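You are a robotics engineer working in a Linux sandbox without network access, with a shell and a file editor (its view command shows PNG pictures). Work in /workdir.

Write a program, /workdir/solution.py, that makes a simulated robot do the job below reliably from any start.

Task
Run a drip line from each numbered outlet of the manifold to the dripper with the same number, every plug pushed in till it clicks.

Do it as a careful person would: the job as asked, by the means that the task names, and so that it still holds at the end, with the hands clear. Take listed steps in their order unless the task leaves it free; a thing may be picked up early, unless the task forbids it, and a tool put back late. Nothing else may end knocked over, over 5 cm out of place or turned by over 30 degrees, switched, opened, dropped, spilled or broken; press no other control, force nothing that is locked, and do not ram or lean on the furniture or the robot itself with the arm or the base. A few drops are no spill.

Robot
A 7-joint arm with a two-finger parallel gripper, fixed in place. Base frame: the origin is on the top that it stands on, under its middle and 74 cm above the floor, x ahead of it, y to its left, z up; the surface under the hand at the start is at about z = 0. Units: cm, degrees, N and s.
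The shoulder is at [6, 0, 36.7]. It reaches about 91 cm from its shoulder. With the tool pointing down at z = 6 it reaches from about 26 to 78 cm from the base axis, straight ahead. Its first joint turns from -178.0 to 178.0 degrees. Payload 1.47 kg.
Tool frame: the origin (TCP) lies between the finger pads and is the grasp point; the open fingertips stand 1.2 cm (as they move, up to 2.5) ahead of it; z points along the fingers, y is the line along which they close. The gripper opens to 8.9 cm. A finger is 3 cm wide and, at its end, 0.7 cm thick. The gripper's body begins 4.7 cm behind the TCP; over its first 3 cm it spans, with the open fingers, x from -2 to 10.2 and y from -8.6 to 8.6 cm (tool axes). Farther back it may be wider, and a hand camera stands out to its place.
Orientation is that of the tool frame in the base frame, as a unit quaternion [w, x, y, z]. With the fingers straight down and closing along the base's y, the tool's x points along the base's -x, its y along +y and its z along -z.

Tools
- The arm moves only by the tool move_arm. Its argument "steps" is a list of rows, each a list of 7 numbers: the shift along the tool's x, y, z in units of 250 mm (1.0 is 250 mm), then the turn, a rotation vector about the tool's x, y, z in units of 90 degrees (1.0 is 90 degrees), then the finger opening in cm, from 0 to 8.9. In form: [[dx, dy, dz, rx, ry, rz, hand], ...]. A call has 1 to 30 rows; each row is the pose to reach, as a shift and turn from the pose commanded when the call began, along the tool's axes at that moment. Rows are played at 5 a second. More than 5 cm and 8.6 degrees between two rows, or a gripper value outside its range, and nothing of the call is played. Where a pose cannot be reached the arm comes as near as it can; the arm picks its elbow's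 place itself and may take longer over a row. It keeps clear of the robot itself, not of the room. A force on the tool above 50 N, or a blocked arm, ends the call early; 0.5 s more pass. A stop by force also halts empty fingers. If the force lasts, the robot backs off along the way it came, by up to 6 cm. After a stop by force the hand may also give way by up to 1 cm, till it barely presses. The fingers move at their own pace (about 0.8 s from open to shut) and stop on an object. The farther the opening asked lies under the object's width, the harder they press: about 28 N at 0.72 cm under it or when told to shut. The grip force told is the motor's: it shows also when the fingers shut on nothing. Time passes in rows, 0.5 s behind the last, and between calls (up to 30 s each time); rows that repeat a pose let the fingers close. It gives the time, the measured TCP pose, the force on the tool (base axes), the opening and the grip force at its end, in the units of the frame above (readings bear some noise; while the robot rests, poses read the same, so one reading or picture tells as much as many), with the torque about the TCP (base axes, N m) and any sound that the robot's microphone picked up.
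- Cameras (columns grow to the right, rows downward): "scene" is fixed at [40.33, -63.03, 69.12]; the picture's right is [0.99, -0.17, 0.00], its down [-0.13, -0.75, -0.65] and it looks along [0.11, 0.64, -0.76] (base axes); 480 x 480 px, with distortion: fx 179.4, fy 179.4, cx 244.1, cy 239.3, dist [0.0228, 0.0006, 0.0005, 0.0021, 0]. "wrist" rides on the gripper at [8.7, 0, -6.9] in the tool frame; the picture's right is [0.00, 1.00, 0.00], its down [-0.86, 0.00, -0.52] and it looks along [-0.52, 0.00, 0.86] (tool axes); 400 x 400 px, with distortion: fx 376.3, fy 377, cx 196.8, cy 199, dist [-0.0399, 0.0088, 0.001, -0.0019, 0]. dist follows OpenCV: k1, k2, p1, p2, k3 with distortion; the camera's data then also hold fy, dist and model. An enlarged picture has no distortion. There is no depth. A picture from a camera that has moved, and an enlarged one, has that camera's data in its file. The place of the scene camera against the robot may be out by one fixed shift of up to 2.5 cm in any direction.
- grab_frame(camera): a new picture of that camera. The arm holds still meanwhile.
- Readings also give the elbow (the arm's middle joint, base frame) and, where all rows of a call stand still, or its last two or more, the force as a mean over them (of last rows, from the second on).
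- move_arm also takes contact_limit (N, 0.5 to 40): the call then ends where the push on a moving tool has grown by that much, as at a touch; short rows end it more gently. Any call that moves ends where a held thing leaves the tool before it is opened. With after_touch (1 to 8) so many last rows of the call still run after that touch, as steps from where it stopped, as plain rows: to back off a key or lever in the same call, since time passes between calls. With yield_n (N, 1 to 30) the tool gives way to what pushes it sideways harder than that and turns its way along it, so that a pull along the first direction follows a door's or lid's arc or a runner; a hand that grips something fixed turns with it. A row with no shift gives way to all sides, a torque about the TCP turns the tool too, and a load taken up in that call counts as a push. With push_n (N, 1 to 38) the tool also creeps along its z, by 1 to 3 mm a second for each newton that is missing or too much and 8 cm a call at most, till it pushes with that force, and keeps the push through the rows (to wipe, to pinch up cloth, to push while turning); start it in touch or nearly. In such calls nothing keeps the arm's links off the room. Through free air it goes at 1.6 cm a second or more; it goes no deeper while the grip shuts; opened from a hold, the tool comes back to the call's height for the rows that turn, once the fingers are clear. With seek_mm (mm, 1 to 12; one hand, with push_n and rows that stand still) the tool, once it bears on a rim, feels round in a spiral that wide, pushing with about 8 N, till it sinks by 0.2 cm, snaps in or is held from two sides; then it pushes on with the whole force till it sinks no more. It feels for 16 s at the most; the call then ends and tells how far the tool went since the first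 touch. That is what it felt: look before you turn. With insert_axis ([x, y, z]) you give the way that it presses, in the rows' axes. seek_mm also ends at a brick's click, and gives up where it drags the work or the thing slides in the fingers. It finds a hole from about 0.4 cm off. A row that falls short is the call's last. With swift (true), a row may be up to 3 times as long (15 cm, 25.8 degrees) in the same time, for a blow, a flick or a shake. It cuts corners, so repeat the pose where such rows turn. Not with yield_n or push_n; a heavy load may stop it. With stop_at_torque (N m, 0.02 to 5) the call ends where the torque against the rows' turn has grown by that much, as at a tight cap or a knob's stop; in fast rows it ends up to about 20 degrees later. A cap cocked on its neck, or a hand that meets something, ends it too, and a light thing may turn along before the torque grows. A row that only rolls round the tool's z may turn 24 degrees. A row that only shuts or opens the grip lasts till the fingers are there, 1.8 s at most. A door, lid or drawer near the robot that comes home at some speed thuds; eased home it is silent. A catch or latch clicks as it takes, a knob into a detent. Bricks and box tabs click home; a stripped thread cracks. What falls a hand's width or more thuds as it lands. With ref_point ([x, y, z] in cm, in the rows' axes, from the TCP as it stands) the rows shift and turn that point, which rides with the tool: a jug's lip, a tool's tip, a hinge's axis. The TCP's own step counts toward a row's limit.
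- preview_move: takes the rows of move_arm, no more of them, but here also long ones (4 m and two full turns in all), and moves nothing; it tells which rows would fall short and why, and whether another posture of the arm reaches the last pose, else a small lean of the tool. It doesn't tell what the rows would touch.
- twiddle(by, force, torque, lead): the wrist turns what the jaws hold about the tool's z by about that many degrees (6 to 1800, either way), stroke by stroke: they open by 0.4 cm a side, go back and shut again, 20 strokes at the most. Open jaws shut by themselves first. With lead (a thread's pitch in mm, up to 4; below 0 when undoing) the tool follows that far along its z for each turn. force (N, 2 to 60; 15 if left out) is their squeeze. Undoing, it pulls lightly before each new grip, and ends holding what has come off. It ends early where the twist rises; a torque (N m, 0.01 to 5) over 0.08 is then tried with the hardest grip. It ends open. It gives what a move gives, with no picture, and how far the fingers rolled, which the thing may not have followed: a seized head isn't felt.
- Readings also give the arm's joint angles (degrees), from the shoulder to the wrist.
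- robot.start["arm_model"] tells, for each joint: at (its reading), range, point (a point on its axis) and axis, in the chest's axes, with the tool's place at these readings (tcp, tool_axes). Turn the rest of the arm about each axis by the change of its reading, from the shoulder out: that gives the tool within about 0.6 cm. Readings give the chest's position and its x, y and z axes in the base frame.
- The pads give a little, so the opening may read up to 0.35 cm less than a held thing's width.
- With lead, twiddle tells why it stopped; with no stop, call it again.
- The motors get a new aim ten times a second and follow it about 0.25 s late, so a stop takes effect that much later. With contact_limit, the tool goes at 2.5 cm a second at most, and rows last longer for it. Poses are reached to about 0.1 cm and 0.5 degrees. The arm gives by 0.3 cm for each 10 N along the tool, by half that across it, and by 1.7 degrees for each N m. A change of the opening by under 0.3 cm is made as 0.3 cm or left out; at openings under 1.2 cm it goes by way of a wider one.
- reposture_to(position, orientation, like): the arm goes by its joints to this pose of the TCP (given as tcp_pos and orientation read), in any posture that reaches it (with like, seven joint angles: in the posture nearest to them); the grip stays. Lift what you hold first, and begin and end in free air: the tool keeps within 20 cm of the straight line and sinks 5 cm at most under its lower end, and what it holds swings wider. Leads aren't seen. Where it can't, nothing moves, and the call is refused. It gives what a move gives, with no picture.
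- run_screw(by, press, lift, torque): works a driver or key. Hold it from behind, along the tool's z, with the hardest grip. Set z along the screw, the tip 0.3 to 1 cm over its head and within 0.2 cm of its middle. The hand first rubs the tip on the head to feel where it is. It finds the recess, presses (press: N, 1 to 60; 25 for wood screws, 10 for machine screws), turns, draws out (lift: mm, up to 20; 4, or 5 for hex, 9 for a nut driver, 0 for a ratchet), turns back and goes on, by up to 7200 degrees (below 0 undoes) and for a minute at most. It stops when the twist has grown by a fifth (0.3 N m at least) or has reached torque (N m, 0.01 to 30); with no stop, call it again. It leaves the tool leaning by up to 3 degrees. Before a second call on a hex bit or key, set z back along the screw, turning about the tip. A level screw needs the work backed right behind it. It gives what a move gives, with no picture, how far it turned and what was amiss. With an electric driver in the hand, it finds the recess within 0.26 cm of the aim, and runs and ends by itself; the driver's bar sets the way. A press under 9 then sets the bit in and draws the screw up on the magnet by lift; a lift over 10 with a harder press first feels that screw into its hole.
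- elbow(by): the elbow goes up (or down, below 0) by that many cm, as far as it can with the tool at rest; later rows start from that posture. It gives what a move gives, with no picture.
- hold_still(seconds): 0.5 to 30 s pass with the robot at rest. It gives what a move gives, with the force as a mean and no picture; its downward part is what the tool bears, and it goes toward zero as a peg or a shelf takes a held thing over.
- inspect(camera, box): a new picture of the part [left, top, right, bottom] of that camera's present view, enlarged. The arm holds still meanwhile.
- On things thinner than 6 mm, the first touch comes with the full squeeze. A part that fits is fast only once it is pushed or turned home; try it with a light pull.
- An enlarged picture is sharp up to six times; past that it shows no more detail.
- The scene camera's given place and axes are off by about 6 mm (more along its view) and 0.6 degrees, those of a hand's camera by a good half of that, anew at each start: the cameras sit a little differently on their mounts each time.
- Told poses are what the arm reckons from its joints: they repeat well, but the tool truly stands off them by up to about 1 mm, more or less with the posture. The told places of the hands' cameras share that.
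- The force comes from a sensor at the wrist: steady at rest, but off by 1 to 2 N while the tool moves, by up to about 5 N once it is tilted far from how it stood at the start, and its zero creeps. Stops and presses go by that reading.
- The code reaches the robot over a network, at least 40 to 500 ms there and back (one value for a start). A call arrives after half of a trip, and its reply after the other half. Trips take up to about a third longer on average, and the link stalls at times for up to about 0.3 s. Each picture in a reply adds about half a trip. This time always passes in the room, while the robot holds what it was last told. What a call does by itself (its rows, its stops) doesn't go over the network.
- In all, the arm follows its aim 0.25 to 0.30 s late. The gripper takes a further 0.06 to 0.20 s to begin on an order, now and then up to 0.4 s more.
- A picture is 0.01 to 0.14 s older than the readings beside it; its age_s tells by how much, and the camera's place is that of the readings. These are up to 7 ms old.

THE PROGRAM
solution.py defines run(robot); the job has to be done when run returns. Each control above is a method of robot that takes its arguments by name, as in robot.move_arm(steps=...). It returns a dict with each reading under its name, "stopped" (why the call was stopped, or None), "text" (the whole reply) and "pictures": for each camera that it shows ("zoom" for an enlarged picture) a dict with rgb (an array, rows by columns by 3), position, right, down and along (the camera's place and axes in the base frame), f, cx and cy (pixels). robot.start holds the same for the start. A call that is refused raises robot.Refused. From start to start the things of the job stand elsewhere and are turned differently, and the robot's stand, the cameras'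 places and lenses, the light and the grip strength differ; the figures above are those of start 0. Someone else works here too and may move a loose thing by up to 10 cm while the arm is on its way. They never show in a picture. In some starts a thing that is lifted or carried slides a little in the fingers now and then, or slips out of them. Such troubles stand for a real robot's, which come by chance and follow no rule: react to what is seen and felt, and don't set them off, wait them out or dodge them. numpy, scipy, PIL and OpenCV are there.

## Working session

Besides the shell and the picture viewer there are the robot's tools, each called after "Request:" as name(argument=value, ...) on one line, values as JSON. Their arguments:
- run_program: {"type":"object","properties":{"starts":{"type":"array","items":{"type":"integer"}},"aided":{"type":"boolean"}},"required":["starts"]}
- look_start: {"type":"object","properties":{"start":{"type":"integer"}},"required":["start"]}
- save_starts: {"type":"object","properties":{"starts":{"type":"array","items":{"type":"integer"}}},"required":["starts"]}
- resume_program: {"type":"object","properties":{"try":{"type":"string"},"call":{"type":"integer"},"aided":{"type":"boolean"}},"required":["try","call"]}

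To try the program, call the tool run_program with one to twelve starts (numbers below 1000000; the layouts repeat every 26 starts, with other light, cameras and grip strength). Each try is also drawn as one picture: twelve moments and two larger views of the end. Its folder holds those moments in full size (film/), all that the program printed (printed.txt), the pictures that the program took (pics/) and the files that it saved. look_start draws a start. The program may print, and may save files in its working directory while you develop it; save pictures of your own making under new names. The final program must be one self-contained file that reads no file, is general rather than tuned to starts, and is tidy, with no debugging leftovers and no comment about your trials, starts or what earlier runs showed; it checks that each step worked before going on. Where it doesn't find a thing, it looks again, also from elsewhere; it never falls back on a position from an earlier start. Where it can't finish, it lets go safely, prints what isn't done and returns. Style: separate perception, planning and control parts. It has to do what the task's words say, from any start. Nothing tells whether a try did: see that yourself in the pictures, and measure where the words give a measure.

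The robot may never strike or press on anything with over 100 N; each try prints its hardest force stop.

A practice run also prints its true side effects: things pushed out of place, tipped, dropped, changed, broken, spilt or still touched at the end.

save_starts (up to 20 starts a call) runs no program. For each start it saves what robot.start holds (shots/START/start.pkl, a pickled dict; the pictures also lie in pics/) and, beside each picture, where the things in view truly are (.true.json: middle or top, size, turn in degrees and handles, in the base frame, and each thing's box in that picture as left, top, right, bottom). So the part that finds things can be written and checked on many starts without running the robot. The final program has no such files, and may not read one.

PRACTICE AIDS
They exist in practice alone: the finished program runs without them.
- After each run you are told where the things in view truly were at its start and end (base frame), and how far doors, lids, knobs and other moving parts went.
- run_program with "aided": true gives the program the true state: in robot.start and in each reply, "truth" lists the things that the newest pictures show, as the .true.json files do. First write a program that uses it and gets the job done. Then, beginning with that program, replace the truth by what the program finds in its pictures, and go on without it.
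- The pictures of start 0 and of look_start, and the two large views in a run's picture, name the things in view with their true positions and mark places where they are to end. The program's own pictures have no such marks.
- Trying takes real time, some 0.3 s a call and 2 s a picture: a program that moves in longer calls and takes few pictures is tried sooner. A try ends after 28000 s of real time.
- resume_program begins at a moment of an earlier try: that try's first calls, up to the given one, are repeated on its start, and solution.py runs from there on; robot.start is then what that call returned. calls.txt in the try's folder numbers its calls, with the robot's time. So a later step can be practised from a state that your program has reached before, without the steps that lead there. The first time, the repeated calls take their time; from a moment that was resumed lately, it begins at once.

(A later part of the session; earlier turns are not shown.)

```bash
        self.heard, self.stopped = str(reply.get("heard") or ""), reply["stopped"]

    def follow(self, poses, gap=None, stride=4.5, rest=0, limit=None):
        """Go through (tcp, axes) poses, reckoned from the measured one. False if stopped on the way."""
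        self.gap = self.gap if gap is None else gap
        way = [(self.tcp, self.axes)]
        for tcp, axes in poses:
            start, turned = way[-1]
            turn = turn_vector(axes @ turned.T)
            count = max(1, int(np.ceil(max(np.linalg.norm(tcp - start) / stride, np.linalg.norm(turn) / 8))))
            way += [(start + (tcp - start) * k / count, turn_matrix(turn * k / count) @ turned) for k in range(1, count + 1)]
        way += [way[-1]] * rest
        options = {} if limit is None else {"contact_limit": limit}
        for first in range(0, len(way) - 1, 30):
            start, turned = way[first]
            rows = [[*((tcp - start) @ turned / 25), *(turn_vector(turned.T @ axes) / 90), self.gap]
                    for tcp, axes in way[first + 1:first + 31]]
            self.read(self.robot.move_arm(steps=np.array(rows).tolist(), **options))
            if self.stopped:
                return False
        return True

    def shift(self, move, turn=(0.0, 0.0, 0.0), **options):
        return self.follow([(self.tcp + move, turn_matrix(turn) @ self.axes)], **options)

    def settle(self, tcp, axes, limit=None):
        """Correct what is left of the way to a pose. False if it isn't reached."""
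        for _ in range(3):
            if np.linalg.norm(tcp - self.tcp) < 0.11 and np.linalg.norm(turn_vector(axes @ self.axes.T)) < 0.6:
                break
            if not self.follow([(tcp, axes)], rest=1, limit=limit):
                return False
        return np.linalg.norm(tcp - self.tcp) < 0.3

    def set_gap(self, gap):
        self.shift(np.zeros(3), gap=gap)

    def fly(self, tcp, axes, gap=None):
        """Take the empty hand through free air to a pose, well above all that is on the table."""
        poses = [(tcp, axes)]
        if self.tcp[2] < 14 and np.linalg.norm((tcp - self.tcp)[:2]) > 8:
            poses.insert(0, (np.r_[self.tcp[0] + 2, self.tcp[1], 15.0], self.axes))
        if not self.follow(poses, gap, rest=1):
            raise Setback("the arm was stopped in free air")

    def unwind(self, tcp, axes):
        """Go to a pose high over the table in the plain posture: elbow up, arm in one plane."""
        w = Rotation.from_matrix(axes).as_quat()[[3, 0, 1, 2]]
        bearing = yaw_of(tcp - SHOULDER)
        self.read(self.robot.reposture_to(position=tcp.tolist(), orientation=w.tolist(),
                                          like=[bearing, -10, 0, 120, 0, 40, bearing]))


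class Camera:
    """The hand camera."""

    def __init__(self, robot, arm):
        self.robot, self.arm, self.mount = robot, arm, np.zeros(3)

    def picture(self):
        return self.robot.grab_frame(camera="wrist")["pictures"]["wrist"]

    def view(self):
        return View(self.picture(), self.mount)

    def zoom(self, points):
        """An enlarged view that just holds these points, as far as they are in sight."""
        axes = self.arm.axes @ CAMERA_AXES
        told = dict(self.robot.start["pictures"]["wrist"], position=self.arm.tcp + self.arm.axes @ CAMERA_PLACE,
                    right=axes[:, 0], down=axes[:, 1], along=axes[:, 2])
        pixels, size = View(told, self.mount).project(points), len(told["rgb"])
        side = int(np.clip(np.ptp(pixels, axis=0).max(), 70, size))
        left, top = np.clip((pixels.min(0) + pixels.max(0) - side) / 2, 0, size - side).astype(int).tolist()
        reply = self.robot.inspect(camera="wrist", box=[left, top, left + side, top + side])
        return View(reply["pictures"]["zoom"], self.mount)

    def between_fingers(self):
        """The held plug and what is just ahead of it."""
        return self.zoom(self.arm.tcp + np.array([[3.0, 0, GRIP_DEPTH], [-7.5, 0, GRIP_DEPTH]]) @ self.arm.axes.T)


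# ======================================================================================
# Control: handling plugs and tubes
# ======================================================================================

TOUCH_LIMIT = 8.0       # stops the hand on its way down
TUG_LIMIT = 7.0         # stops a carry when the line catches
PUSH_LIMIT = 34.0       # about where a plug slides in the fingers
SEAT_GAP = 2.1


class Hand:
    """Skills. Each checks its outcome and raises Setback where it fails."""

    def __init__(self, arm, camera):
        self.arm, self.camera = arm, camera

    def take(self, grasp, widths):
        """Come down on a grasp and close; widths is the range that the opening then has to lie in."""
        arm = self.arm
        above = grasp.tcp + [0, 0, CARRY_HEIGHT - 1.0 - grasp.tcp[2]]
        if not (arm.follow([(above + 2 * UP, grasp.axes), (above, grasp.axes)], grasp.gap, rest=1) and arm.settle(above, grasp.axes)):
            raise Setback("the hand didn't get over its grip")
        arm.follow([(grasp.tcp, grasp.axes)], stride=0.5, rest=1, limit=TOUCH_LIMIT)
        short = arm.tcp[2] - grasp.tcp[2]
        if short > 0.55:
            raise Setback("the fingers met something on their way down")
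        arm.set_gap(0.0)
        if not widths[0] < arm.opening < widths[1]:
            raise Setback(f"the fingers closed to {arm.opening} cm, which isn't what was to be taken")
        return short if short > 0.15 else 0.0

    def take_plug(self, grasp):
        short = self.take(grasp, (1.05, 1.5))
        return Hold(grasp.hold.middle + short * UP, grasp.hold.axis)

    def carry(self, poses, stride=4.5):
        if not self.arm.follow(poses, stride=stride, rest=1, limit=TUG_LIMIT):
            raise Setback(f"the carry ended early ({self.arm.stopped})")

    def bring(self, taken, socket):
        """Carry the held plug over the other lines and lower it in front of a socket."""
        arm = self.arm
        tcp, axes = entry_pose(socket, taken, 1.2)
        over = np.r_[tcp[:2], CARRY_HEIGHT]
        lifted = np.r_[arm.tcp[:2], CARRY_HEIGHT]
        backed = lifted + socket.normal * max(0.0, (over - lifted) @ socket.normal + 2)
        self.carry([(lifted, arm.axes), (backed, arm.axes), (over + 2 * socket.normal, axes), (over, axes), (tcp, axes)])
        if arm.opening < 1.05:
            raise Setback("the plug slipped out of the fingers")

    def enter(self, taken, socket):
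        """Put the held plug's tip into the hole. Gives the force reading of the free hand."""
        arm = self.arm
        view = self.camera.between_fingers()
        hold, hole = measure_hold(view, taken), find_hole(view, socket)
        if hole is not None:
            socket.hole = hole
        for _ in range(4):
            if hold is None or not fit_to_enter(hold):
                raise Setback("the plug doesn't sit well in the fingers")
            tcp, axes = entry_pose(socket, hold, 0.35)
            tcp, turn = tcp - view.tcp, turn_vector(axes @ view.tool.T)
            if view.from_tool(hold.tip) @ socket.normal < socket.out(0.3) @ socket.normal:
                arm.shift(0.8 * socket.normal, stride=0.4)
                tcp -= 0.8 * socket.normal
            arm.shift(tcp, turn, stride=0.4, rest=2)
            idle = arm.force
            for step in (0.45, 0.25, 0.25, 0.25, 0.25, 0.3, 0.3):
                arm.shift(-step * socket.normal, stride=0.25, rest=2)
                if (arm.force - idle) @ socket.normal > 2.5:
                    break
            view = self.camera.between_fingers()
            miss = tip_miss(view, hold, socket)
            if miss is not None and miss < 0.18:
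                return idle
            hold = measure_hold(view, taken, touching=socket)
        raise Setback("the plug didn't find its hole")

    def drive(self, socket, idle, way):
        """Push (way -1) or pull (way 1) along the socket's axis, giving way to side loads.

        The arm bends under the load, so each step also turns the hand back to how it stood.
        Ends with the load taken off. True if a click was heard.
        """
        arm = self.arm
        start, axes = arm.tcp, arm.axes
        moved, turned, clicked = np.zeros(3), np.zeros(3), False
        for _ in range(20):
            load = arm.force - idle
            aside = load - (load @ socket.normal) * socket.normal
            move, turn = 0.25 * way * socket.normal + 0.017 * aside, 0.8 * turn_vector(axes @ arm.axes.T)
            arm.shift(move, turn, stride=0.3, rest=2)
            moved, turned, gone = moved + move, turned + turn, arm.tcp - start
            clicked = "snap" in arm.heard or "click" in arm.heard
            depth = way * gone @ socket.normal
            strayed = np.linalg.norm(gone - way * depth * socket.normal) > 0.55
            if (clicked and way < 0) or arm.stopped or strayed or depth > 1.9 or np.linalg.norm(arm.force - idle) > PUSH_LIMIT:
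                break
        if not arm.stopped:
            arm.shift(gone - moved, turn_vector(arm.axes @ axes.T) - turned, stride=0.5, rest=1)
        return clicked

    def push_home(self, socket, idle):
        """Push the entered plug until it clicks, let go and look how it sits."""
        heard = self.drive(socket, idle, -1)
        self.arm.set_gap(SEAT_GAP)
        depth = seat_depth(self.camera.between_fingers(), socket)
        socket.filled = heard or depth is not None
        socket.clicked = heard if depth is None else depth < SEATED_DEPTH + (0.4 if heard else 0.15)
        self.rise()

    def grip_in_socket(self, socket):
        """Take hold of a plug that sticks in a socket. Gives the force reading of the free hand."""
        arm, axes = self.arm, socket_axes(socket)
        tcp = socket.out(SEATED_DEPTH + (1.0 if socket.clicked else 1.5)) - GRIP_DEPTH * axes[:, 2]
        above = tcp - 5 * axes[:, 2]
        arm.fly(above + 4 * UP, axes, SEAT_GAP + 0.3)
        if not (arm.follow([(above, axes)], rest=1) and arm.settle(above, axes)
                and arm.follow([(tcp, axes)], stride=0.5, rest=2, limit=TOUCH_LIMIT)):
            raise Setback("the hand didn't get round the plug in the socket")
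        idle = arm.force
        arm.set_gap(0.0)
        if not 1.05 < arm.opening < 1.5:
            socket.filled = socket.clicked = False
            raise Setback("the plug is no longer in the socket")
        return idle

    def unplug(self, socket):
        self.drive(socket, self.grip_in_socket(socket), 1)
        if self.arm.opening < 1.05 or (self.arm.tcp - socket.hole) @ socket.normal < SEATED_DEPTH + 2.3:
            raise Setback("the plug didn't come out")
        socket.filled = socket.clicked = False
        self.carry([(self.arm.tcp + 2 * socket.normal, self.arm.axes)])
        self.clear()

    def drag(self, grasp, drag):
        arm = self.arm
        self.take(grasp, (0.25, 0.8))
        yaw = yaw_of(grasp.axes[:, 0])
        tcp, axes = tube_pose(drag.place + drag.move, yaw + drag.turn, 0.5)
        if axes[:, 0] @ heading(yaw + drag.turn) < 0:
            axes = axes @ turn_matrix([0, 0, 180])
        self.carry([(arm.tcp + drag.lift * UP, arm.axes), (tcp + (drag.lift - 0.5) * UP, axes)])
        self.clear()

    def rise(self):
        """Lift the open hand straight off what is between its fingers."""
        arm = self.arm
        if arm.tcp[2] < CARRY_HEIGHT:
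            off = arm.tcp - 3 * arm.axes[:, 2] + [0.2, 0, 0]
            arm.follow([(off, arm.axes), (np.r_[off[:2], max(off[2], CARRY_HEIGHT + 1)], arm.axes)], stride=1.5)

    def clear(self):
        """Lay down whatever is held, let go and lift the hand."""
        arm = self.arm
        if arm.gap == 0 and arm.opening > 0.2 and arm.tcp[2] > 3.4:
            arm.follow([(np.r_[arm.tcp[:2], 3.3], arm.axes)], stride=0.5, limit=0.6 * TOUCH_LIMIT)
        if arm.gap == 0:
            arm.set_gap(SEAT_GAP)
        self.rise()

E
cat > src/h_job.py <<'E'

# ======================================================================================
# The job
# ======================================================================================

MOST_STEPS = 45
OVERVIEW_HEIGHT = 50.0


class Job:
    def __init__(self, robot):
        self.robot = robot
        self.arm = Arm(robot)
        self.camera = Camera(robot, self.arm)
        self.hand = Hand(self.arm, self.camera)
        self.sockets, self.pairs, self.setbacks = [], [], Setbacks()
        self.newest = []        # sockets in the order in which they were filled
        self.checked = False

    # ---- looking ---------------------------------------------------------------------

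    def scan_labels(self, depth, distance, elevation):
        """Pictures along the row of sockets, from the middle out to where the labels end."""
        pictures, seen = [], []
        for way in (1, -1):
            for y in np.arange(6.0, 80.0, 12.0) * way:
                self.arm.fly(*front_pose(np.array([depth, y, 7.0]), distance, elevation), WIDE_OPEN)
                pictures.append(self.camera.picture())
                seen += [label.place[1] for label in find_labels(View(pictures[-1], self.camera.mount))]
                if seen and way * y > max(way * place for place in seen) + 5 and abs(y) > 6:
                    break
        return pictures

    def calibrate(self, y):
        """Find where the camera truly sits by looking at the fingertips over the bare table."""
        views = []
        for x, aside in ((56, 0), (60, 4), (53, -5), (63, -2), (58, 8)):
            self.arm.fly(*camera_pose(np.array([x, y + aside, 45.0]), tool_axes(0, -CAMERA_TILT)), MARK_GAP)
            views.append(self.camera.view())
            error = mount_from_fingers(views) if len(views) > 2 else None
            if error is not None:
                self.camera.mount = self.camera.mount + error
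                return

    def find_sockets(self):
        """Read the labels and pair them up, looking again from elsewhere while any is single."""
        self.arm.unwind(*front_pose(np.array([32.0, 6.0, 7.0]), 45, 55))
        pictures = []
        for attempt, scan in enumerate(((32, 30, 43), (28, 36, 50), (40, 30, 48))):
            pictures += self.scan_labels(*scan)
            if attempt == 0:
                places = [label.place[1] for picture in pictures for label in find_labels(View(picture, 0))]
                self.calibrate(np.median(places) if places else 0.0)
            sockets = locate_sockets([label for picture in pictures for label in find_labels(View(picture, self.camera.mount))])
            self.pairs = pair_sockets(sockets)
            self.sockets = [socket for pair in self.pairs for socket in pair]
            self.single = [socket for socket in sockets if socket not in self.sockets]
            if self.pairs and not self.single:
                return

    def overview(self, shift=(0.0, 0.0, 0.0)):
        """Look over the table in three pictures from one place, and note sockets that lost their plugs."""
        holes = np.array([socket.hole for socket in self.sockets])
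        eye = np.r_[(holes.min(0) + holes.max(0))[:2] / 2 + [20, 0], OVERVIEW_HEIGHT] + shift
        side = 1 if self.arm.tcp[1] < eye[1] else -1
        views = []
        for roll in (29 * side, 0, -29 * side):
            pose = camera_pose(eye, tool_axes(0, -CAMERA_TILT, roll))
            self.arm.fly(*pose, WIDE_OPEN)
            if roll == 0 and abs(self.arm.joints[2]) > 25:
                self.arm.unwind(*pose)
            if views and np.linalg.norm(self.arm.tcp - pose[0]) > 0.2:
                self.arm.settle(*pose)
            sides = np.array([[-0.35, -0.35, 1], [0.35, 0.35, 1]]) * 40 @ (pose[1] @ CAMERA_AXES).T
            views.append(self.camera.zoom(eye + sides) if roll else self.camera.view())
        return read_scene(views, self.sockets, self.pairs)

    def doubts(self, scene):
        """What speaks against acting on this scene, as a number; 0 if nothing does."""
        gone = sum(socket.filled and scene.plug_in(socket) is None for socket in self.sockets)
        if gone:
            return 10.0 * gone
        unsure = sum(max(0.0, 1 - scene.certainty(scene.plug_in(socket)) / 3) for socket in open_ends(self.sockets, self.pairs))
        return 3.0 * len(misrouted(scene, self.pairs)) + 2 * unsure + (not scene.lines)

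    def look(self):
        """The clearest scene out of as many overviews as it takes."""
        scenes = []
        for shift in ((0, 0, 0), (7, 9, -3), (5, -9, 2)):
            scenes.append(self.overview(shift))
            if self.doubts(scenes[-1]) == 0:
                break
        scene = min(scenes, key=self.doubts)
        for socket in self.sockets:
            if socket.filled and scene.plug_in(socket) is None:
                socket.filled = socket.clicked = False
        return scene

    def look_closely(self, place, yaw):
        self.arm.fly(*spot_pose(place, yaw), WIDE_OPEN)
        corners = np.r_[place[:2], PLUG_RADIUS] + np.array([[x, y, 0] for x in (-4.5, 4.5) for y in (-4.5, 4.5)])
        return read_spot(self.camera.zoom(corners), place, self.sockets)

    # ---- acting ----------------------------------------------------------------------

    def transfer(self, transfer, grasp):
        socket = transfer.socket
        try:
            taken = self.hand.take_plug(grasp)
            self.hand.bring(taken, socket)
            self.hand.push_home(socket, self.hand.enter(taken, socket))
        except Setback:
            self.setbacks.add(transfer.plug.middle)
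            raise
        self.newest.append(socket)

    def free_plug(self, scene, transfer):
        """Draw a plug that can't be taken where it lies into the open by its tube."""
        for _ in range(3):
            drag = plan_drag(scene, transfer, self.sockets, self.setbacks)
            if drag is None:
                break
            self.setbacks.add(drag.place)
            grasp = tube_grasp(self.look_closely(drag.place, wrap(2 * drag.yaw) / 2), drag.place, drag.yaw, self.sockets)
            if grasp is not None and grasp.blocked < 0.3:
                return self.hand.drag(grasp, drag)
        raise Setback("no place was found to take the line")

    def advance(self, scene):
        """Plug in one more end, or else make that possible."""
        transfers = plan_transfers(scene, self.sockets, self.pairs, self.setbacks)
        if not transfers:
            raise Setback("no line was found to go on with")
        for transfer in transfers[:3]:
            if self.setbacks.near(transfer.plug.middle) > 1 or plug_grasp(scene.table, transfer.plug, self.sockets) is None:
                continue
            table = self.look_closely(transfer.plug.middle, transfer.plug.yaw)
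            plug = find_again(table, transfer.plug)
            if plug is None:
                self.setbacks.add(transfer.plug.middle)
                raise Setback("the plug isn't where it was")
            grasp = plug_grasp(table, plug, self.sockets)
            if grasp is not None and grasp.clear:
                return self.transfer(transfer, grasp)
        return self.free_plug(scene, transfers[0])

    def step(self):
        """Do the next thing. False once a look shows that nothing is left."""
        for socket in self.sockets:
            if socket.filled and not socket.clicked:
                self.hand.push_home(socket, self.hand.grip_in_socket(socket))
                return True
        scene = self.look()
        wrong = misrouted(scene, self.pairs)
        if wrong:
            self.hand.unplug(max(wrong[0], key=lambda socket: len(self.newest) - self.newest[::-1].index(socket)))
        elif all(socket.clicked for socket in self.sockets):
            return False
        else:
            self.advance(scene)
        return True

    def run(self):
        self.find_sockets()
        for _ in range(MOST_STEPS if self.pairs else 0):
            try:
                if not self.step():
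                    self.checked = True
                    break
            except Setback as setback:
                print(f"Setback: {setback}.")
                self.hand.clear()

    def report(self):
        for a, b in self.pairs:
            print(f"The line with the {a.colour} number is", "done." if a.clicked and b.clicked else "NOT done.")
        for socket in self.single:
            print(f"NOT done: no partner was found for the socket with the {socket.colour} number.")
        if not self.checked:
            print("NOT done: no last look showed all lines in place.")


def run(robot):
    job = Job(robot)
    job.run()
    job.report()
E
python3 - <<'E'
s=open('/workdir/src/a_head.py').read()
s=s.replace('''def tool_axes(''','''def turn_matrix(vector):
    return Rotation.from_rotvec(vector, degrees=True).as_matrix()


def tool_axes(''')
open('/workdir/src/a_head.py','w').write(s)
E
cat > dev.py <<'E'


# ---------------- development wrapper ----------------
import pickle, sys, time, traceback
np.set_printoptions(precision=2, suppress=True, linewidth=200)
class Rec:
    def __init__(s, robot):
        s._r = robot; s.start = robot.start; s.Refused = robot.Refused; s.log = [('start', {}, robot.start)]; s.t = 0
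    def __getattr__(s, name):
        def call(**kw):
            r = getattr(s._r, name)(**kw); s.log.append((name, kw, r)); s.t = r.get('time_s', s.t)
            if r.get('stopped'): print('   [%d] STOP %s' % (len(s.log) - 1, r['stopped'][:90]), r.get('tcp_pos'), r.get('contact_force'))
            if r.get('heard'): print('   [%d] heard' % (len(s.log) - 1), r['heard'], r.get('contact_force'))
            return r
        return call
def spy(owner, name, show):
    f = getattr(owner, name) if owner else globals()[name]
    def g(*a, **k):
        r = f(*a, **k)
        try: print('   [%d] %s' % (len(REC.log) - 1, name), show(r, *a))
        except Exception as e: print('spy', name, e)
        return r
    setattr(owner, name, g) if owner else globals().__setitem__(name, g)
def install_spies():
    spy(None, 'mount_from_fingers', lambda r, *a: r)
    spy(None, 'locate_sockets', lambda r, *a: (''.join(s.colour[0] for s in r), np.array([s.hole[1] for s in r]), r[0].hole))
    spy(None, 'read_scene', lambda r, v, so, pa: ('t=%d' % REC.t, len(r.plugs), [round(l.cost, 1) for l in r.lines], [round(float(r.certainty(p)), 1) for p in r.plugs if p.socket]))
    spy(None, 'find_again', lambda r, *a: r and (r.middle, round(float(r.yaw)), round(r.cover, 2), r.middle - a[1].middle))
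    spy(None, 'plan_drag', lambda r, *a: r)
    spy(None, 'tube_grasp', lambda r, *a: r and (r.tcp, r.blocked))
    spy(None, 'measure_hold', lambda r, v, t, *a: r and (r.middle, r.middle - t.middle, round(r.dip, 1), round(yaw_of(r.axis), 1)))
    spy(None, 'find_hole', lambda r, v, s: r if r is None else (s.colour, r, r - s.hole))
    spy(None, 'tip_miss', lambda r, *a: r and round(r, 2))
    spy(None, 'seat_depth', lambda r, *a: r and round(r, 2))
    spy(Hand, 'take', lambda r, h, g, w: (g.tcp, g.gap, round(g.blocked, 2), 'short', round(float(r), 2), h.arm.opening))
run_plain = run
def run(robot):
    global REC
    REC = Rec(robot); out = sys.stdout; sys.stdout = open('out.txt', 'w', buffering=1); install_spies(); t = time.process_time()
    try: run_plain(REC)
    except Exception: print(traceback.format_exc())
    finally:
        print('cpu %.0f calls %d' % (time.process_time() - t, len(REC.log)))
        pickle.dump(REC.log, open('log.pkl', 'wb')); sys.stdout = out
        T = open('out.txt').read()
        print('done', T.count('is done'), 'setbacks', T.count('Setback:'), 'drags', T.count('] tube_grasp'), 'EXC' if 'Traceback' in T else '')
E
cat > build.sh <<'E'
#!/bin/bash
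cd /workdir; cat src/[a-y]_*.py > sol.py
python3 -c "import sol" || exit 1
if [ "$1" = final ]; then cp sol.py solution.py; elif [ "$1" = dev ]; then cat sol.py dev.py > solution.py; fi
E
./build.sh dev; python3 -m pyflakes sol.py 2>/dev/null | head; python3 -c "
from sol import *
np.set_printoptions(precision=2,suppress=True)
h=Hold(np.array([-1,0,2.]),unit(np.array([1,0.05,-0.15]))); print(h.dip,h.tip,h.marks())
s=Socket('',None,np.array([31.6,0,4.5]),heading(0)); p,R=entry_pose(s,h,0.3); print(p,R@h.axis)
s=Socket('',None,np.array([31.6,71,4.5]),heading(0)); p,R=entry_pose(s,h,0.3); print(p,R@h.axis,R[:,2])
for y in (6,42,54,66,78,-66): p,R=front_pose(np.array([32,y,7.]),30,43); print(p,yaw_of(R[:,0]),reach_left(p,R))
for r in (29,0,-29): p,R=camera_pose(np.array([52,38,50.]),tool_axes(0,-CAMERA_TILT,r)); print(p,R@CAMERA_AXES[:,2],reach_left(p,R))
"
```

```text
8.520278419958016 [-3.27 -0.11  2.34] [[-3.3  -0.11  2.18]
 [ 1.24  0.11  1.44]]
[35.43  0.06  6.42] [1.   0.   0.03]
[35.43 70.34  6.31] [ 1.   -0.01  0.02] [-0.12  0.37 -0.92]
[43.66  6.   23.1 ] 0.0 25.46260351789774
[43.66 42.   23.1 ] 0.0 9.9796874158749
[43.48 51.98 23.1 ] -10.0 4.095484366695153
[40.93 58.51 23.1 ] -40.0 4.272587233356624
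[37.83 67.9  23.1 ] -59.99999999999999 0.4321588776007701
[ 40.93 -58.51  23.1 ] 40.0 4.272587233356624
[48.17 43.09 40.82] [ 0.    0.48 -0.87] 22.699433000970245
[48.17 38.   39.51] [-0.  0. -1.] 18.772488435459067
[48.17 32.91 40.82] [ 0.   -0.48 -0.87] 15.052817620602148
```

```bash
cd /workdir && ls && wc -l src/*.py dev.py && cat build.sh && cat dev.py && cat src/a_head.py src/b_sockets.py
```

```text
build.sh
cam0.py
dev.py
e1.py
fing.pkl
lib0.py
lib1.py
mont.py
pics
runs
shots
sol.py
solution.py
src
start0
t_close.py
t_fing.py
t_lab.py
t_map.py
t_reach.py
t_sock.py
t_sock2.py
t_tr.py
t_v.py
v
  144 src/a_head.py
  176 src/b_sockets.py
  166 src/c_table.py
  170 src/d_trace.py
  112 src/e_close.py
  288 src/f_plan.py
  263 src/g_control.py
  186 src/h_job.py
   46 dev.py
 1551 total
#!/bin/bash
cd /workdir; cat src/[a-y]_*.py > sol.py
python3 -c "import sol" || exit 1
if [ "$1" = final ]; then cp sol.py solution.py; elif [ "$1" = dev ]; then cat sol.py dev.py > solution.py; fi


# ---------------- development wrapper ----------------
import pickle, sys, time, traceback
np.set_printoptions(precision=2, suppress=True, linewidth=200)
class Rec:
    def __init__(s, robot):
        s._r = robot; s.start = robot.start; s.Refused = robot.Refused; s.log = [('start', {}, robot.start)]; s.t = 0
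    def __getattr__(s, name):
        def call(**kw):
            r = getattr(s._r, name)(**kw); s.log.append((name, kw, r)); s.t = r.get('time_s', s.t)
            if r.get('stopped'): print('   [%d] STOP %s' % (len(s.log) - 1, r['stopped'][:90]), r.get('tcp_pos'), r.get('contact_force'))
            if r.get('heard'): print('   [%d] heard' % (len(s.log) - 1), r['heard'], r.get('contact_force'))
            return r
        return call
def spy(owner, name, show):
    f = getattr(owner, name) if owner else globals()[name]
    def g(*a, **k):
        r = f(*a, **k)
        try: print('   [%d] %s' % (len(REC.log) - 1, name), show(r, *a))
        except Exception as e: print('spy', name, e)
        return r
    setattr(owner, name, g) if owner else globals().__setitem__(name, g)
def install_spies():
    spy(None, 'mount_from_fingers', lambda r, *a: r)
    spy(None, 'locate_sockets', lambda r, *a: (''.join(s.colour[0] for s in r), np.array([s.hole[1] for s in r]), r[0].hole))
    spy(None, 'read_scene', lambda r, v, so, pa: ('t=%d' % REC.t, len(r.plugs), [round(l.cost, 1) for l in r.lines], [round(float(r.certainty(p)), 1) for p in r.plugs if p.socket]))
    spy(None, 'find_again', lambda r, *a: r and (r.middle, round(float(r.yaw)), round(r.cover, 2), r.middle - a[1].middle))
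    spy(None, 'plan_drag', lambda r, *a: r)
    spy(None, 'tube_grasp', lambda r, *a: r and (r.tcp, r.blocked))
    spy(None, 'measure_hold', lambda r, v, t, *a: r and (r.middle, r.middle - t.middle, round(r.dip, 1), round(yaw_of(r.axis), 1)))
    spy(None, 'find_hole', lambda r, v, s: r if r is None else (s.colour, r, r - s.hole))
    spy(None, 'tip_miss', lambda r, *a: r and round(r, 2))
    spy(None, 'seat_depth', lambda r, *a: r and round(r, 2))
    spy(Hand, 'take', lambda r, h, g, w: (g.tcp, g.gap, round(g.blocked, 2), 'short', round(float(r), 2), h.arm.opening))
run_plain = run
def run(robot):
    global REC
    REC = Rec(robot); out = sys.stdout; sys.stdout = open('out.txt', 'w', buffering=1); install_spies(); t = time.process_time()
    try: run_plain(REC)
    except Exception: print(traceback.format_exc())
    finally:
        print('cpu %.0f calls %d' % (time.process_time() - t, len(REC.log)))
        pickle.dump(REC.log, open('log.pkl', 'wb')); sys.stdout = out
        T = open('out.txt').read()
        print('done', T.count('is done'), 'setbacks', T.count('Setback:'), 'drags', T.count('] tube_grasp'), 'EXC' if 'Traceback' in T else '')
"""Run a drip line from each outlet of the manifold to the dripper with the same number.

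The hand camera reads the numbered sockets once. Then, plug by plug, the program maps the table,
follows the lines, takes a plug, lines it up with its hole and pushes until it clicks.
Lengths are in cm, angles in degrees and forces in N, all in the base frame unless told otherwise.
"""
from dataclasses import dataclass
from itertools import combinations, product

import cv2
import numpy as np
from scipy.optimize import least_squares
from scipy.spatial import cKDTree
from scipy.spatial.transform import Rotation

# ======================================================================================
# Dimensions of the robot and of the parts
# ======================================================================================

SHOULDER = np.array([6.0, 0.0, 36.7])
ARM_LENGTH = 64.9                   # shoulder to wrist centre, stretched
WRIST_BACK, WRIST_SIDE = 24.7, 7.6  # wrist centre from the TCP: against the tool's z, and across it
WIDE_OPEN = 8.9
FINGER_REACH = 2.53                 # fingertips ahead of the TCP at small openings
FINGER_WIDTH = 3.0
FINGER_THICKNESS = 0.8
CAMERA_PLACE = np.array([8.7, 0.0, -7.0])   # tool frame
CAMERA_TILT = 31.14                 # between the camera's axis and the tool's z
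CAMERA_AXES = Rotation.from_euler("YZ", [-CAMERA_TILT, 90], degrees=True).as_matrix()
MARK_GAP = 6.0                      # opening at which the fingertips serve as calibration marks
MARK = np.array([1.59, 3.75, 1.93])         # outer fingertip corner at that opening, tool frame

PLUG_LENGTH = 4.6
PLUG_RADIUS = 0.7
PLUG_PROFILE = ((-2.3, 0.14), (-1.35, 0.2), (-1.3, 0.6), (1.1, 0.65), (1.15, 0.45), (2.3, 0.38))
SEATED_DEPTH = 1.05                 # middle of a clicked plug in front of the socket's face
TIP_RADIUS = 0.16
TUBE_RADIUS = 0.28
TUBE_LENGTH = 38.0                  # between the tails of a line's two plugs
LABEL_WIDTH = 2.85
HOLE_BELOW_LABEL = 2.68
HOLE_RADIUS = 0.27
UP = np.array([0.0, 0.0, 1.0])


# ======================================================================================
# Geometry
# ======================================================================================

def unit(v):
    return v / np.linalg.norm(v, axis=-1, keepdims=True)


def heading(yaw):
    """The level unit vector at this angle from the base's x."""
    return np.array([np.cos(np.radians(yaw)), np.sin(np.radians(yaw)), 0.0])


def yaw_of(v):
    return float(np.degrees(np.arctan2(v[1], v[0])))


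def wrap(angle):
    return (angle + 180.0) % 360.0 - 180.0


def turn_vector(matrix):
    return Rotation.from_matrix(matrix).as_rotvec(degrees=True)


def turn_matrix(vector):
    return Rotation.from_rotvec(vector, degrees=True).as_matrix()


def tool_axes(yaw, pitch=0.0, roll=0.0):
    """Fingers down and the tool's x along yaw; pitch leans the fingers to -x, roll to its left."""
    lean = Rotation.from_euler("ZXY", [yaw, roll, pitch], degrees=True).as_matrix()
    return lean @ np.diag([1.0, -1.0, -1.0])


class View:
    """A picture of the hand camera, with the poses of the camera and of the tool.

    mount is how far the camera truly sits from its told place, in the tool frame.
    """

    def __init__(self, picture, mount):
        self.rgb = np.asarray(picture["rgb"], np.float32)
        u, _, vt = np.linalg.svd(np.array([picture["right"], picture["down"], picture["along"]]).T)
        self.axes = u @ vt
        self.tool = self.axes @ CAMERA_AXES.T
        self.tcp = np.asarray(picture["position"], float) - self.tool @ CAMERA_PLACE
        self.origin = self.from_tool(CAMERA_PLACE + mount)
        self.focal = np.array([picture["f"], picture.get("fy") or picture["f"]], float)
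        self.centre = np.array([picture["cx"], picture["cy"]], float)
        dist = picture.get("dist")
        self.dist = np.zeros(5) if dist is None else np.asarray(dist, float)

    def from_tool(self, points):
        return self.tcp + points @ self.tool.T

    def project(self, points):
        local = (np.asarray(points, float) - self.origin) @ self.axes
        x, y = (np.clip(local[..., k] / np.maximum(local[..., 2], 1e-3), -2, 2) for k in (0, 1))
        k1, k2, p1, p2 = self.dist[:4]
        r2 = x * x + y * y
        radial = 1 + k1 * r2 + k2 * r2 * r2
        bent = np.stack([x * radial + 2 * p1 * x * y + p2 * (r2 + 2 * x * x),
                         y * radial + 2 * p2 * x * y + p1 * (r2 + 2 * y * y)], -1)
        return bent * self.focal + self.centre

    def ray(self, pixels):
        pixels = np.asarray(pixels, float)
        matrix = np.array([[self.focal[0], 0, self.centre[0]], [0, self.focal[1], self.centre[1]], [0, 0, 1]])
        flat = cv2.undistortPoints(pixels.reshape(-1, 1, 2), matrix, self.dist).reshape(-1, 2)
        return unit(np.c_[flat, np.ones(len(flat))] @ self.axes.T).reshape(pixels.shape[:-1] + (3,))

    def on_plane(self, pixels, point, normal):
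        ray = self.ray(pixels)
        return self.origin + ray * (((point - self.origin) @ normal) / (ray @ normal))[..., None]

    def sample(self, points):
        """Colours at a grid of points in the room."""
        pixels = self.project(points).astype(np.float32)
        return cv2.remap(self.rgb, pixels, None, cv2.INTER_CUBIC, borderMode=cv2.BORDER_REPLICATE)

    def margin(self, points):
        """How many pixels inside the picture the points lie."""
        pixels = self.project(points)
        return np.minimum(pixels, np.array(self.rgb.shape[1::-1]) - 1 - pixels).min(-1)


def meet(origins, rays):
    """The point nearest to all the rays."""
    across = np.eye(3) - rays[:, :, None] * rays[:, None, :]
    return np.linalg.solve(across.sum(0), np.einsum("nij,nj->i", across, origins))


def patch_grid(centre, right, up, half_width, half_height, step):
    """Points of a flat patch, laid out as the pixels of a picture."""
    across = np.arange(-half_width, half_width + step / 2, step)
    down = np.arange(half_height, -half_height - step / 2, -step)
    return centre + across[None, :, None] * right + down[:, None, None] * up


# ======================================================================================
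# Perception: the hand camera's mount
# ======================================================================================

def fingertip_template(side, whole, zoom):
    """Edge filter for a fingertip's outline: all of it, or only its outer corner."""
    v, u = np.mgrid[-5 * zoom:28 * zoom + 1, -36 * zoom:36 * zoom + 1] / zoom
    inward = -side * u
    depth = np.minimum(v, (inward + 0.42 * v) / np.hypot(1, 0.42))
    if whole:
        depth = np.minimum(depth, 25 + 0.15 * v - inward)
    soft, band = (1.5, 4.0) if whole else (0.5, 2.0)
    weight = -np.clip(depth / soft, -1, 1) * np.exp(-(depth / band) ** 2) * (v < 24) * (whole | (inward < 14))
    return (weight / np.where(weight > 0, weight[weight > 0].sum(), -weight[weight < 0].sum())).astype(np.float32)


def find_fingertip(brightness, side, guess):
    """Pixel of a fingertip's outer corner, and the contrast of its edges."""
    zoom = 4
    padded = np.pad(brightness, 70, mode="edge")
    left, top = int(guess[0]) - 62, int(guess[1]) - 35
    window = padded[top + 70:top + 165, left + 70:left + 194]
    window = cv2.resize(window, None, fx=zoom, fy=zoom, interpolation=cv2.INTER_CUBIC)
    rough = cv2.matchTemplate(window, fingertip_template(side, True, zoom), cv2.TM_CCORR)
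    near = cv2.circle(np.zeros(rough.shape, np.uint8), cv2.minMaxLoc(rough)[3], 3 * zoom, 1, -1)
    fine = cv2.matchTemplate(window, fingertip_template(side, False, zoom), cv2.TM_CCORR)
    _, contrast, _, best = cv2.minMaxLoc(fine, near)
    return np.array([left + 36, top + 5]) + (np.array(best) + 0.5) / zoom - 0.5, contrast


def mount_from_fingers(views):
    """The camera's true place against that of the views, from the fingertips at MARK_GAP, or None.

    The views differ only in their background, so their brightest pixels show the bare fingers.
    """
    view = views[-1]
    brightness = np.max([v.rgb[..., 0] / np.median(v.rgb[..., 0]) for v in views], axis=0)
    marks = view.from_tool(np.array([MARK * [1, side, 1] for side in (-1, 1)]))
    found = [find_fingertip(brightness, side, guess) for side, guess in zip((-1, 1), view.project(marks))]
    pixels = np.array([pixel for pixel, _ in found])
    if min(contrast for _, contrast in found) < 0.25 or abs(pixels[0, 1] - pixels[1, 1]) > 4:
        return None
    return (meet(marks, view.ray(pixels)) - view.origin) @ view.tool


# ======================================================================================
# Perception: numbered sockets
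# ======================================================================================

LABEL_COLOURS = {
    "red": lambda r, g, b: r - g,
    "yellow": lambda r, g, b: np.minimum(r, g) - b,
    "blue": lambda r, g, b: b - r,
    "green": lambda r, g, b: 1.5 * (g - np.maximum(r, b)),
    "white": lambda r, g, b: np.minimum(np.minimum(r, g), b) - 70,
}


@dataclass
class Sighting:
    """One label in one picture."""
    colour: str
    origin: np.ndarray
    ray: np.ndarray
    place: np.ndarray       # rough, from the label's apparent size
    digit: np.ndarray       # the squared-up digit, zero mean and unit norm
    quality: float


@dataclass(eq=False)
class Socket:
    colour: str
    digit: np.ndarray
    hole: np.ndarray
    normal: np.ndarray      # out of the face
    filled: bool = False
    clicked: bool = False

    def out(self, distance):
        return self.hole + distance * self.normal


def read_label(view, colour, contour):
    """A Sighting if the outline is that of an upright label with a digit on a dark face."""
    hull = cv2.convexHull(contour)[:, 0]
    if not 200 < cv2.contourArea(hull) < 4000 or hull.min() < 3 or hull.max() > len(view.rgb) - 4:
        return None
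    rays = view.ray(hull)
    if rays[:, 0].max() > -0.2:
        return None
    slopes = rays[:, 1:] / -rays[:, :1]
    distance = LABEL_WIDTH / np.ptp(slopes[:, 0])
    moments = cv2.moments((slopes * distance).astype(np.float32))
    height = np.ptp(slopes[:, 1]) * distance
    fill = moments["m00"] / (LABEL_WIDTH * height)
    offset = np.array([-distance, moments["m10"] / moments["m00"], moments["m01"] / moments["m00"]])
    place = view.origin + offset
    if fill < 0.92 or not 0.7 < height / LABEL_WIDTH < 1.05 or not 3.5 < place[2] < 12:
        return None
    strength = LABEL_COLOURS[colour]
    inside = view.sample(patch_grid(place, heading(90), UP, 1.0, 0.95, 0.1))
    face = view.sample(patch_grid(place - 1.85 * UP, heading(90), UP, 0.8, 0.2, 0.1)).mean((0, 1))
    paper = np.median(inside[:, [0, 1, -2, -1]], axis=(0, 1))
    ink = strength(*inside.transpose(2, 0, 1))
    right_colour = strength(*paper) >= max(other(*paper) for other in LABEL_COLOURS.values())
    grey_face = strength(*face) < 0.45 * strength(*paper) and np.ptp(face) < 0.45 * face.max()
    if not (right_colour and grey_face and 0.1 < np.mean(ink < 0.55 * strength(*paper)) < 0.6):
        return None
    digit = ink - ink.mean()
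    return Sighting(colour, view.origin, unit(offset), place, digit / np.linalg.norm(digit), fill)


def find_labels(view):
    """All labels in a picture taken from the front."""
    zoom = 3
    smooth = cv2.resize(cv2.GaussianBlur(view.rgb, (0, 0), 0.6), None, fx=zoom, fy=zoom, interpolation=cv2.INTER_CUBIC)
    found = []
    for colour, strength in LABEL_COLOURS.items():
        level = strength(*smooth.transpose(2, 0, 1))
        for threshold in (30, 45, 60, 80, 100, 125):
            contours, _ = cv2.findContours((level > threshold).astype(np.uint8), cv2.RETR_EXTERNAL, cv2.CHAIN_APPROX_SIMPLE)
            outlines = [((c + 0.5) / zoom - 0.5).astype(np.float32) for c in contours if len(c) > 12]
            found += filter(None, (read_label(view, colour, outline) for outline in outlines))
    labels = []
    for sighting in sorted(found, key=lambda s: -s.quality):
        if all(np.linalg.norm(sighting.ray - other.ray) > 0.04 for other in labels):
            labels.append(sighting)
    return labels


def locate_sockets(sightings):
    """Sockets, ordered along y, from labels that were seen from at least two places."""
    groups = []
    for sighting in sorted(sightings, key=lambda s: -s.quality):
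        for group in groups:
            if group[0].colour == sighting.colour and np.linalg.norm(group[0].place - sighting.place) < 6:
                group.append(sighting)
                break
        else:
            groups.append([sighting])
    sockets = []
    for group in groups:
        origins, rays = np.array([s.origin for s in group]), np.array([s.ray for s in group])
        if (rays @ rays.T).min() < np.cos(np.radians(8)):
            hole = meet(origins, rays) - HOLE_BELOW_LABEL * UP
            digit = np.mean([s.digit for s in group], axis=0)
            sockets.append(Socket(group[0].colour, digit / np.linalg.norm(digit), hole, heading(0)))
    if len(sockets) > 2:
        straighten_row(sockets)
    return sorted(sockets, key=lambda s: s.hole[1])


def straighten_row(sockets):
    """Give the sockets the direction of their row, and smooth those that lie in it."""
    holes = np.array([s.hole for s in sockets])
    slope = np.median([(a[0] - b[0]) / (a[1] - b[1]) for a, b in combinations(holes, 2) if abs(a[1] - b[1]) > 2])
    normal = unit(np.array([1.0, -slope, 0.0]))
    depth, height = np.median(holes @ normal), np.median(holes[:, 2])
    for socket in sockets:
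        socket.normal = normal
        off = (socket.hole @ normal - depth) * normal + (socket.hole[2] - height) * UP
        if np.linalg.norm(off) < 0.8:
            socket.hole = socket.hole - off


def pair_sockets(sockets):
    """Pairs of sockets whose labels bear the same digit on the same colour."""
    likeness = [(np.sum(a.digit * b.digit), a, b) for a, b in combinations(sockets, 2) if a.colour == b.colour]
    pairs, used = [], set()
    for score, a, b in sorted(likeness, key=lambda item: -item[0]):
        if score > 0.5 and a not in used and b not in used:
            pairs.append((a, b))
            used |= {a, b}
    return pairs
```

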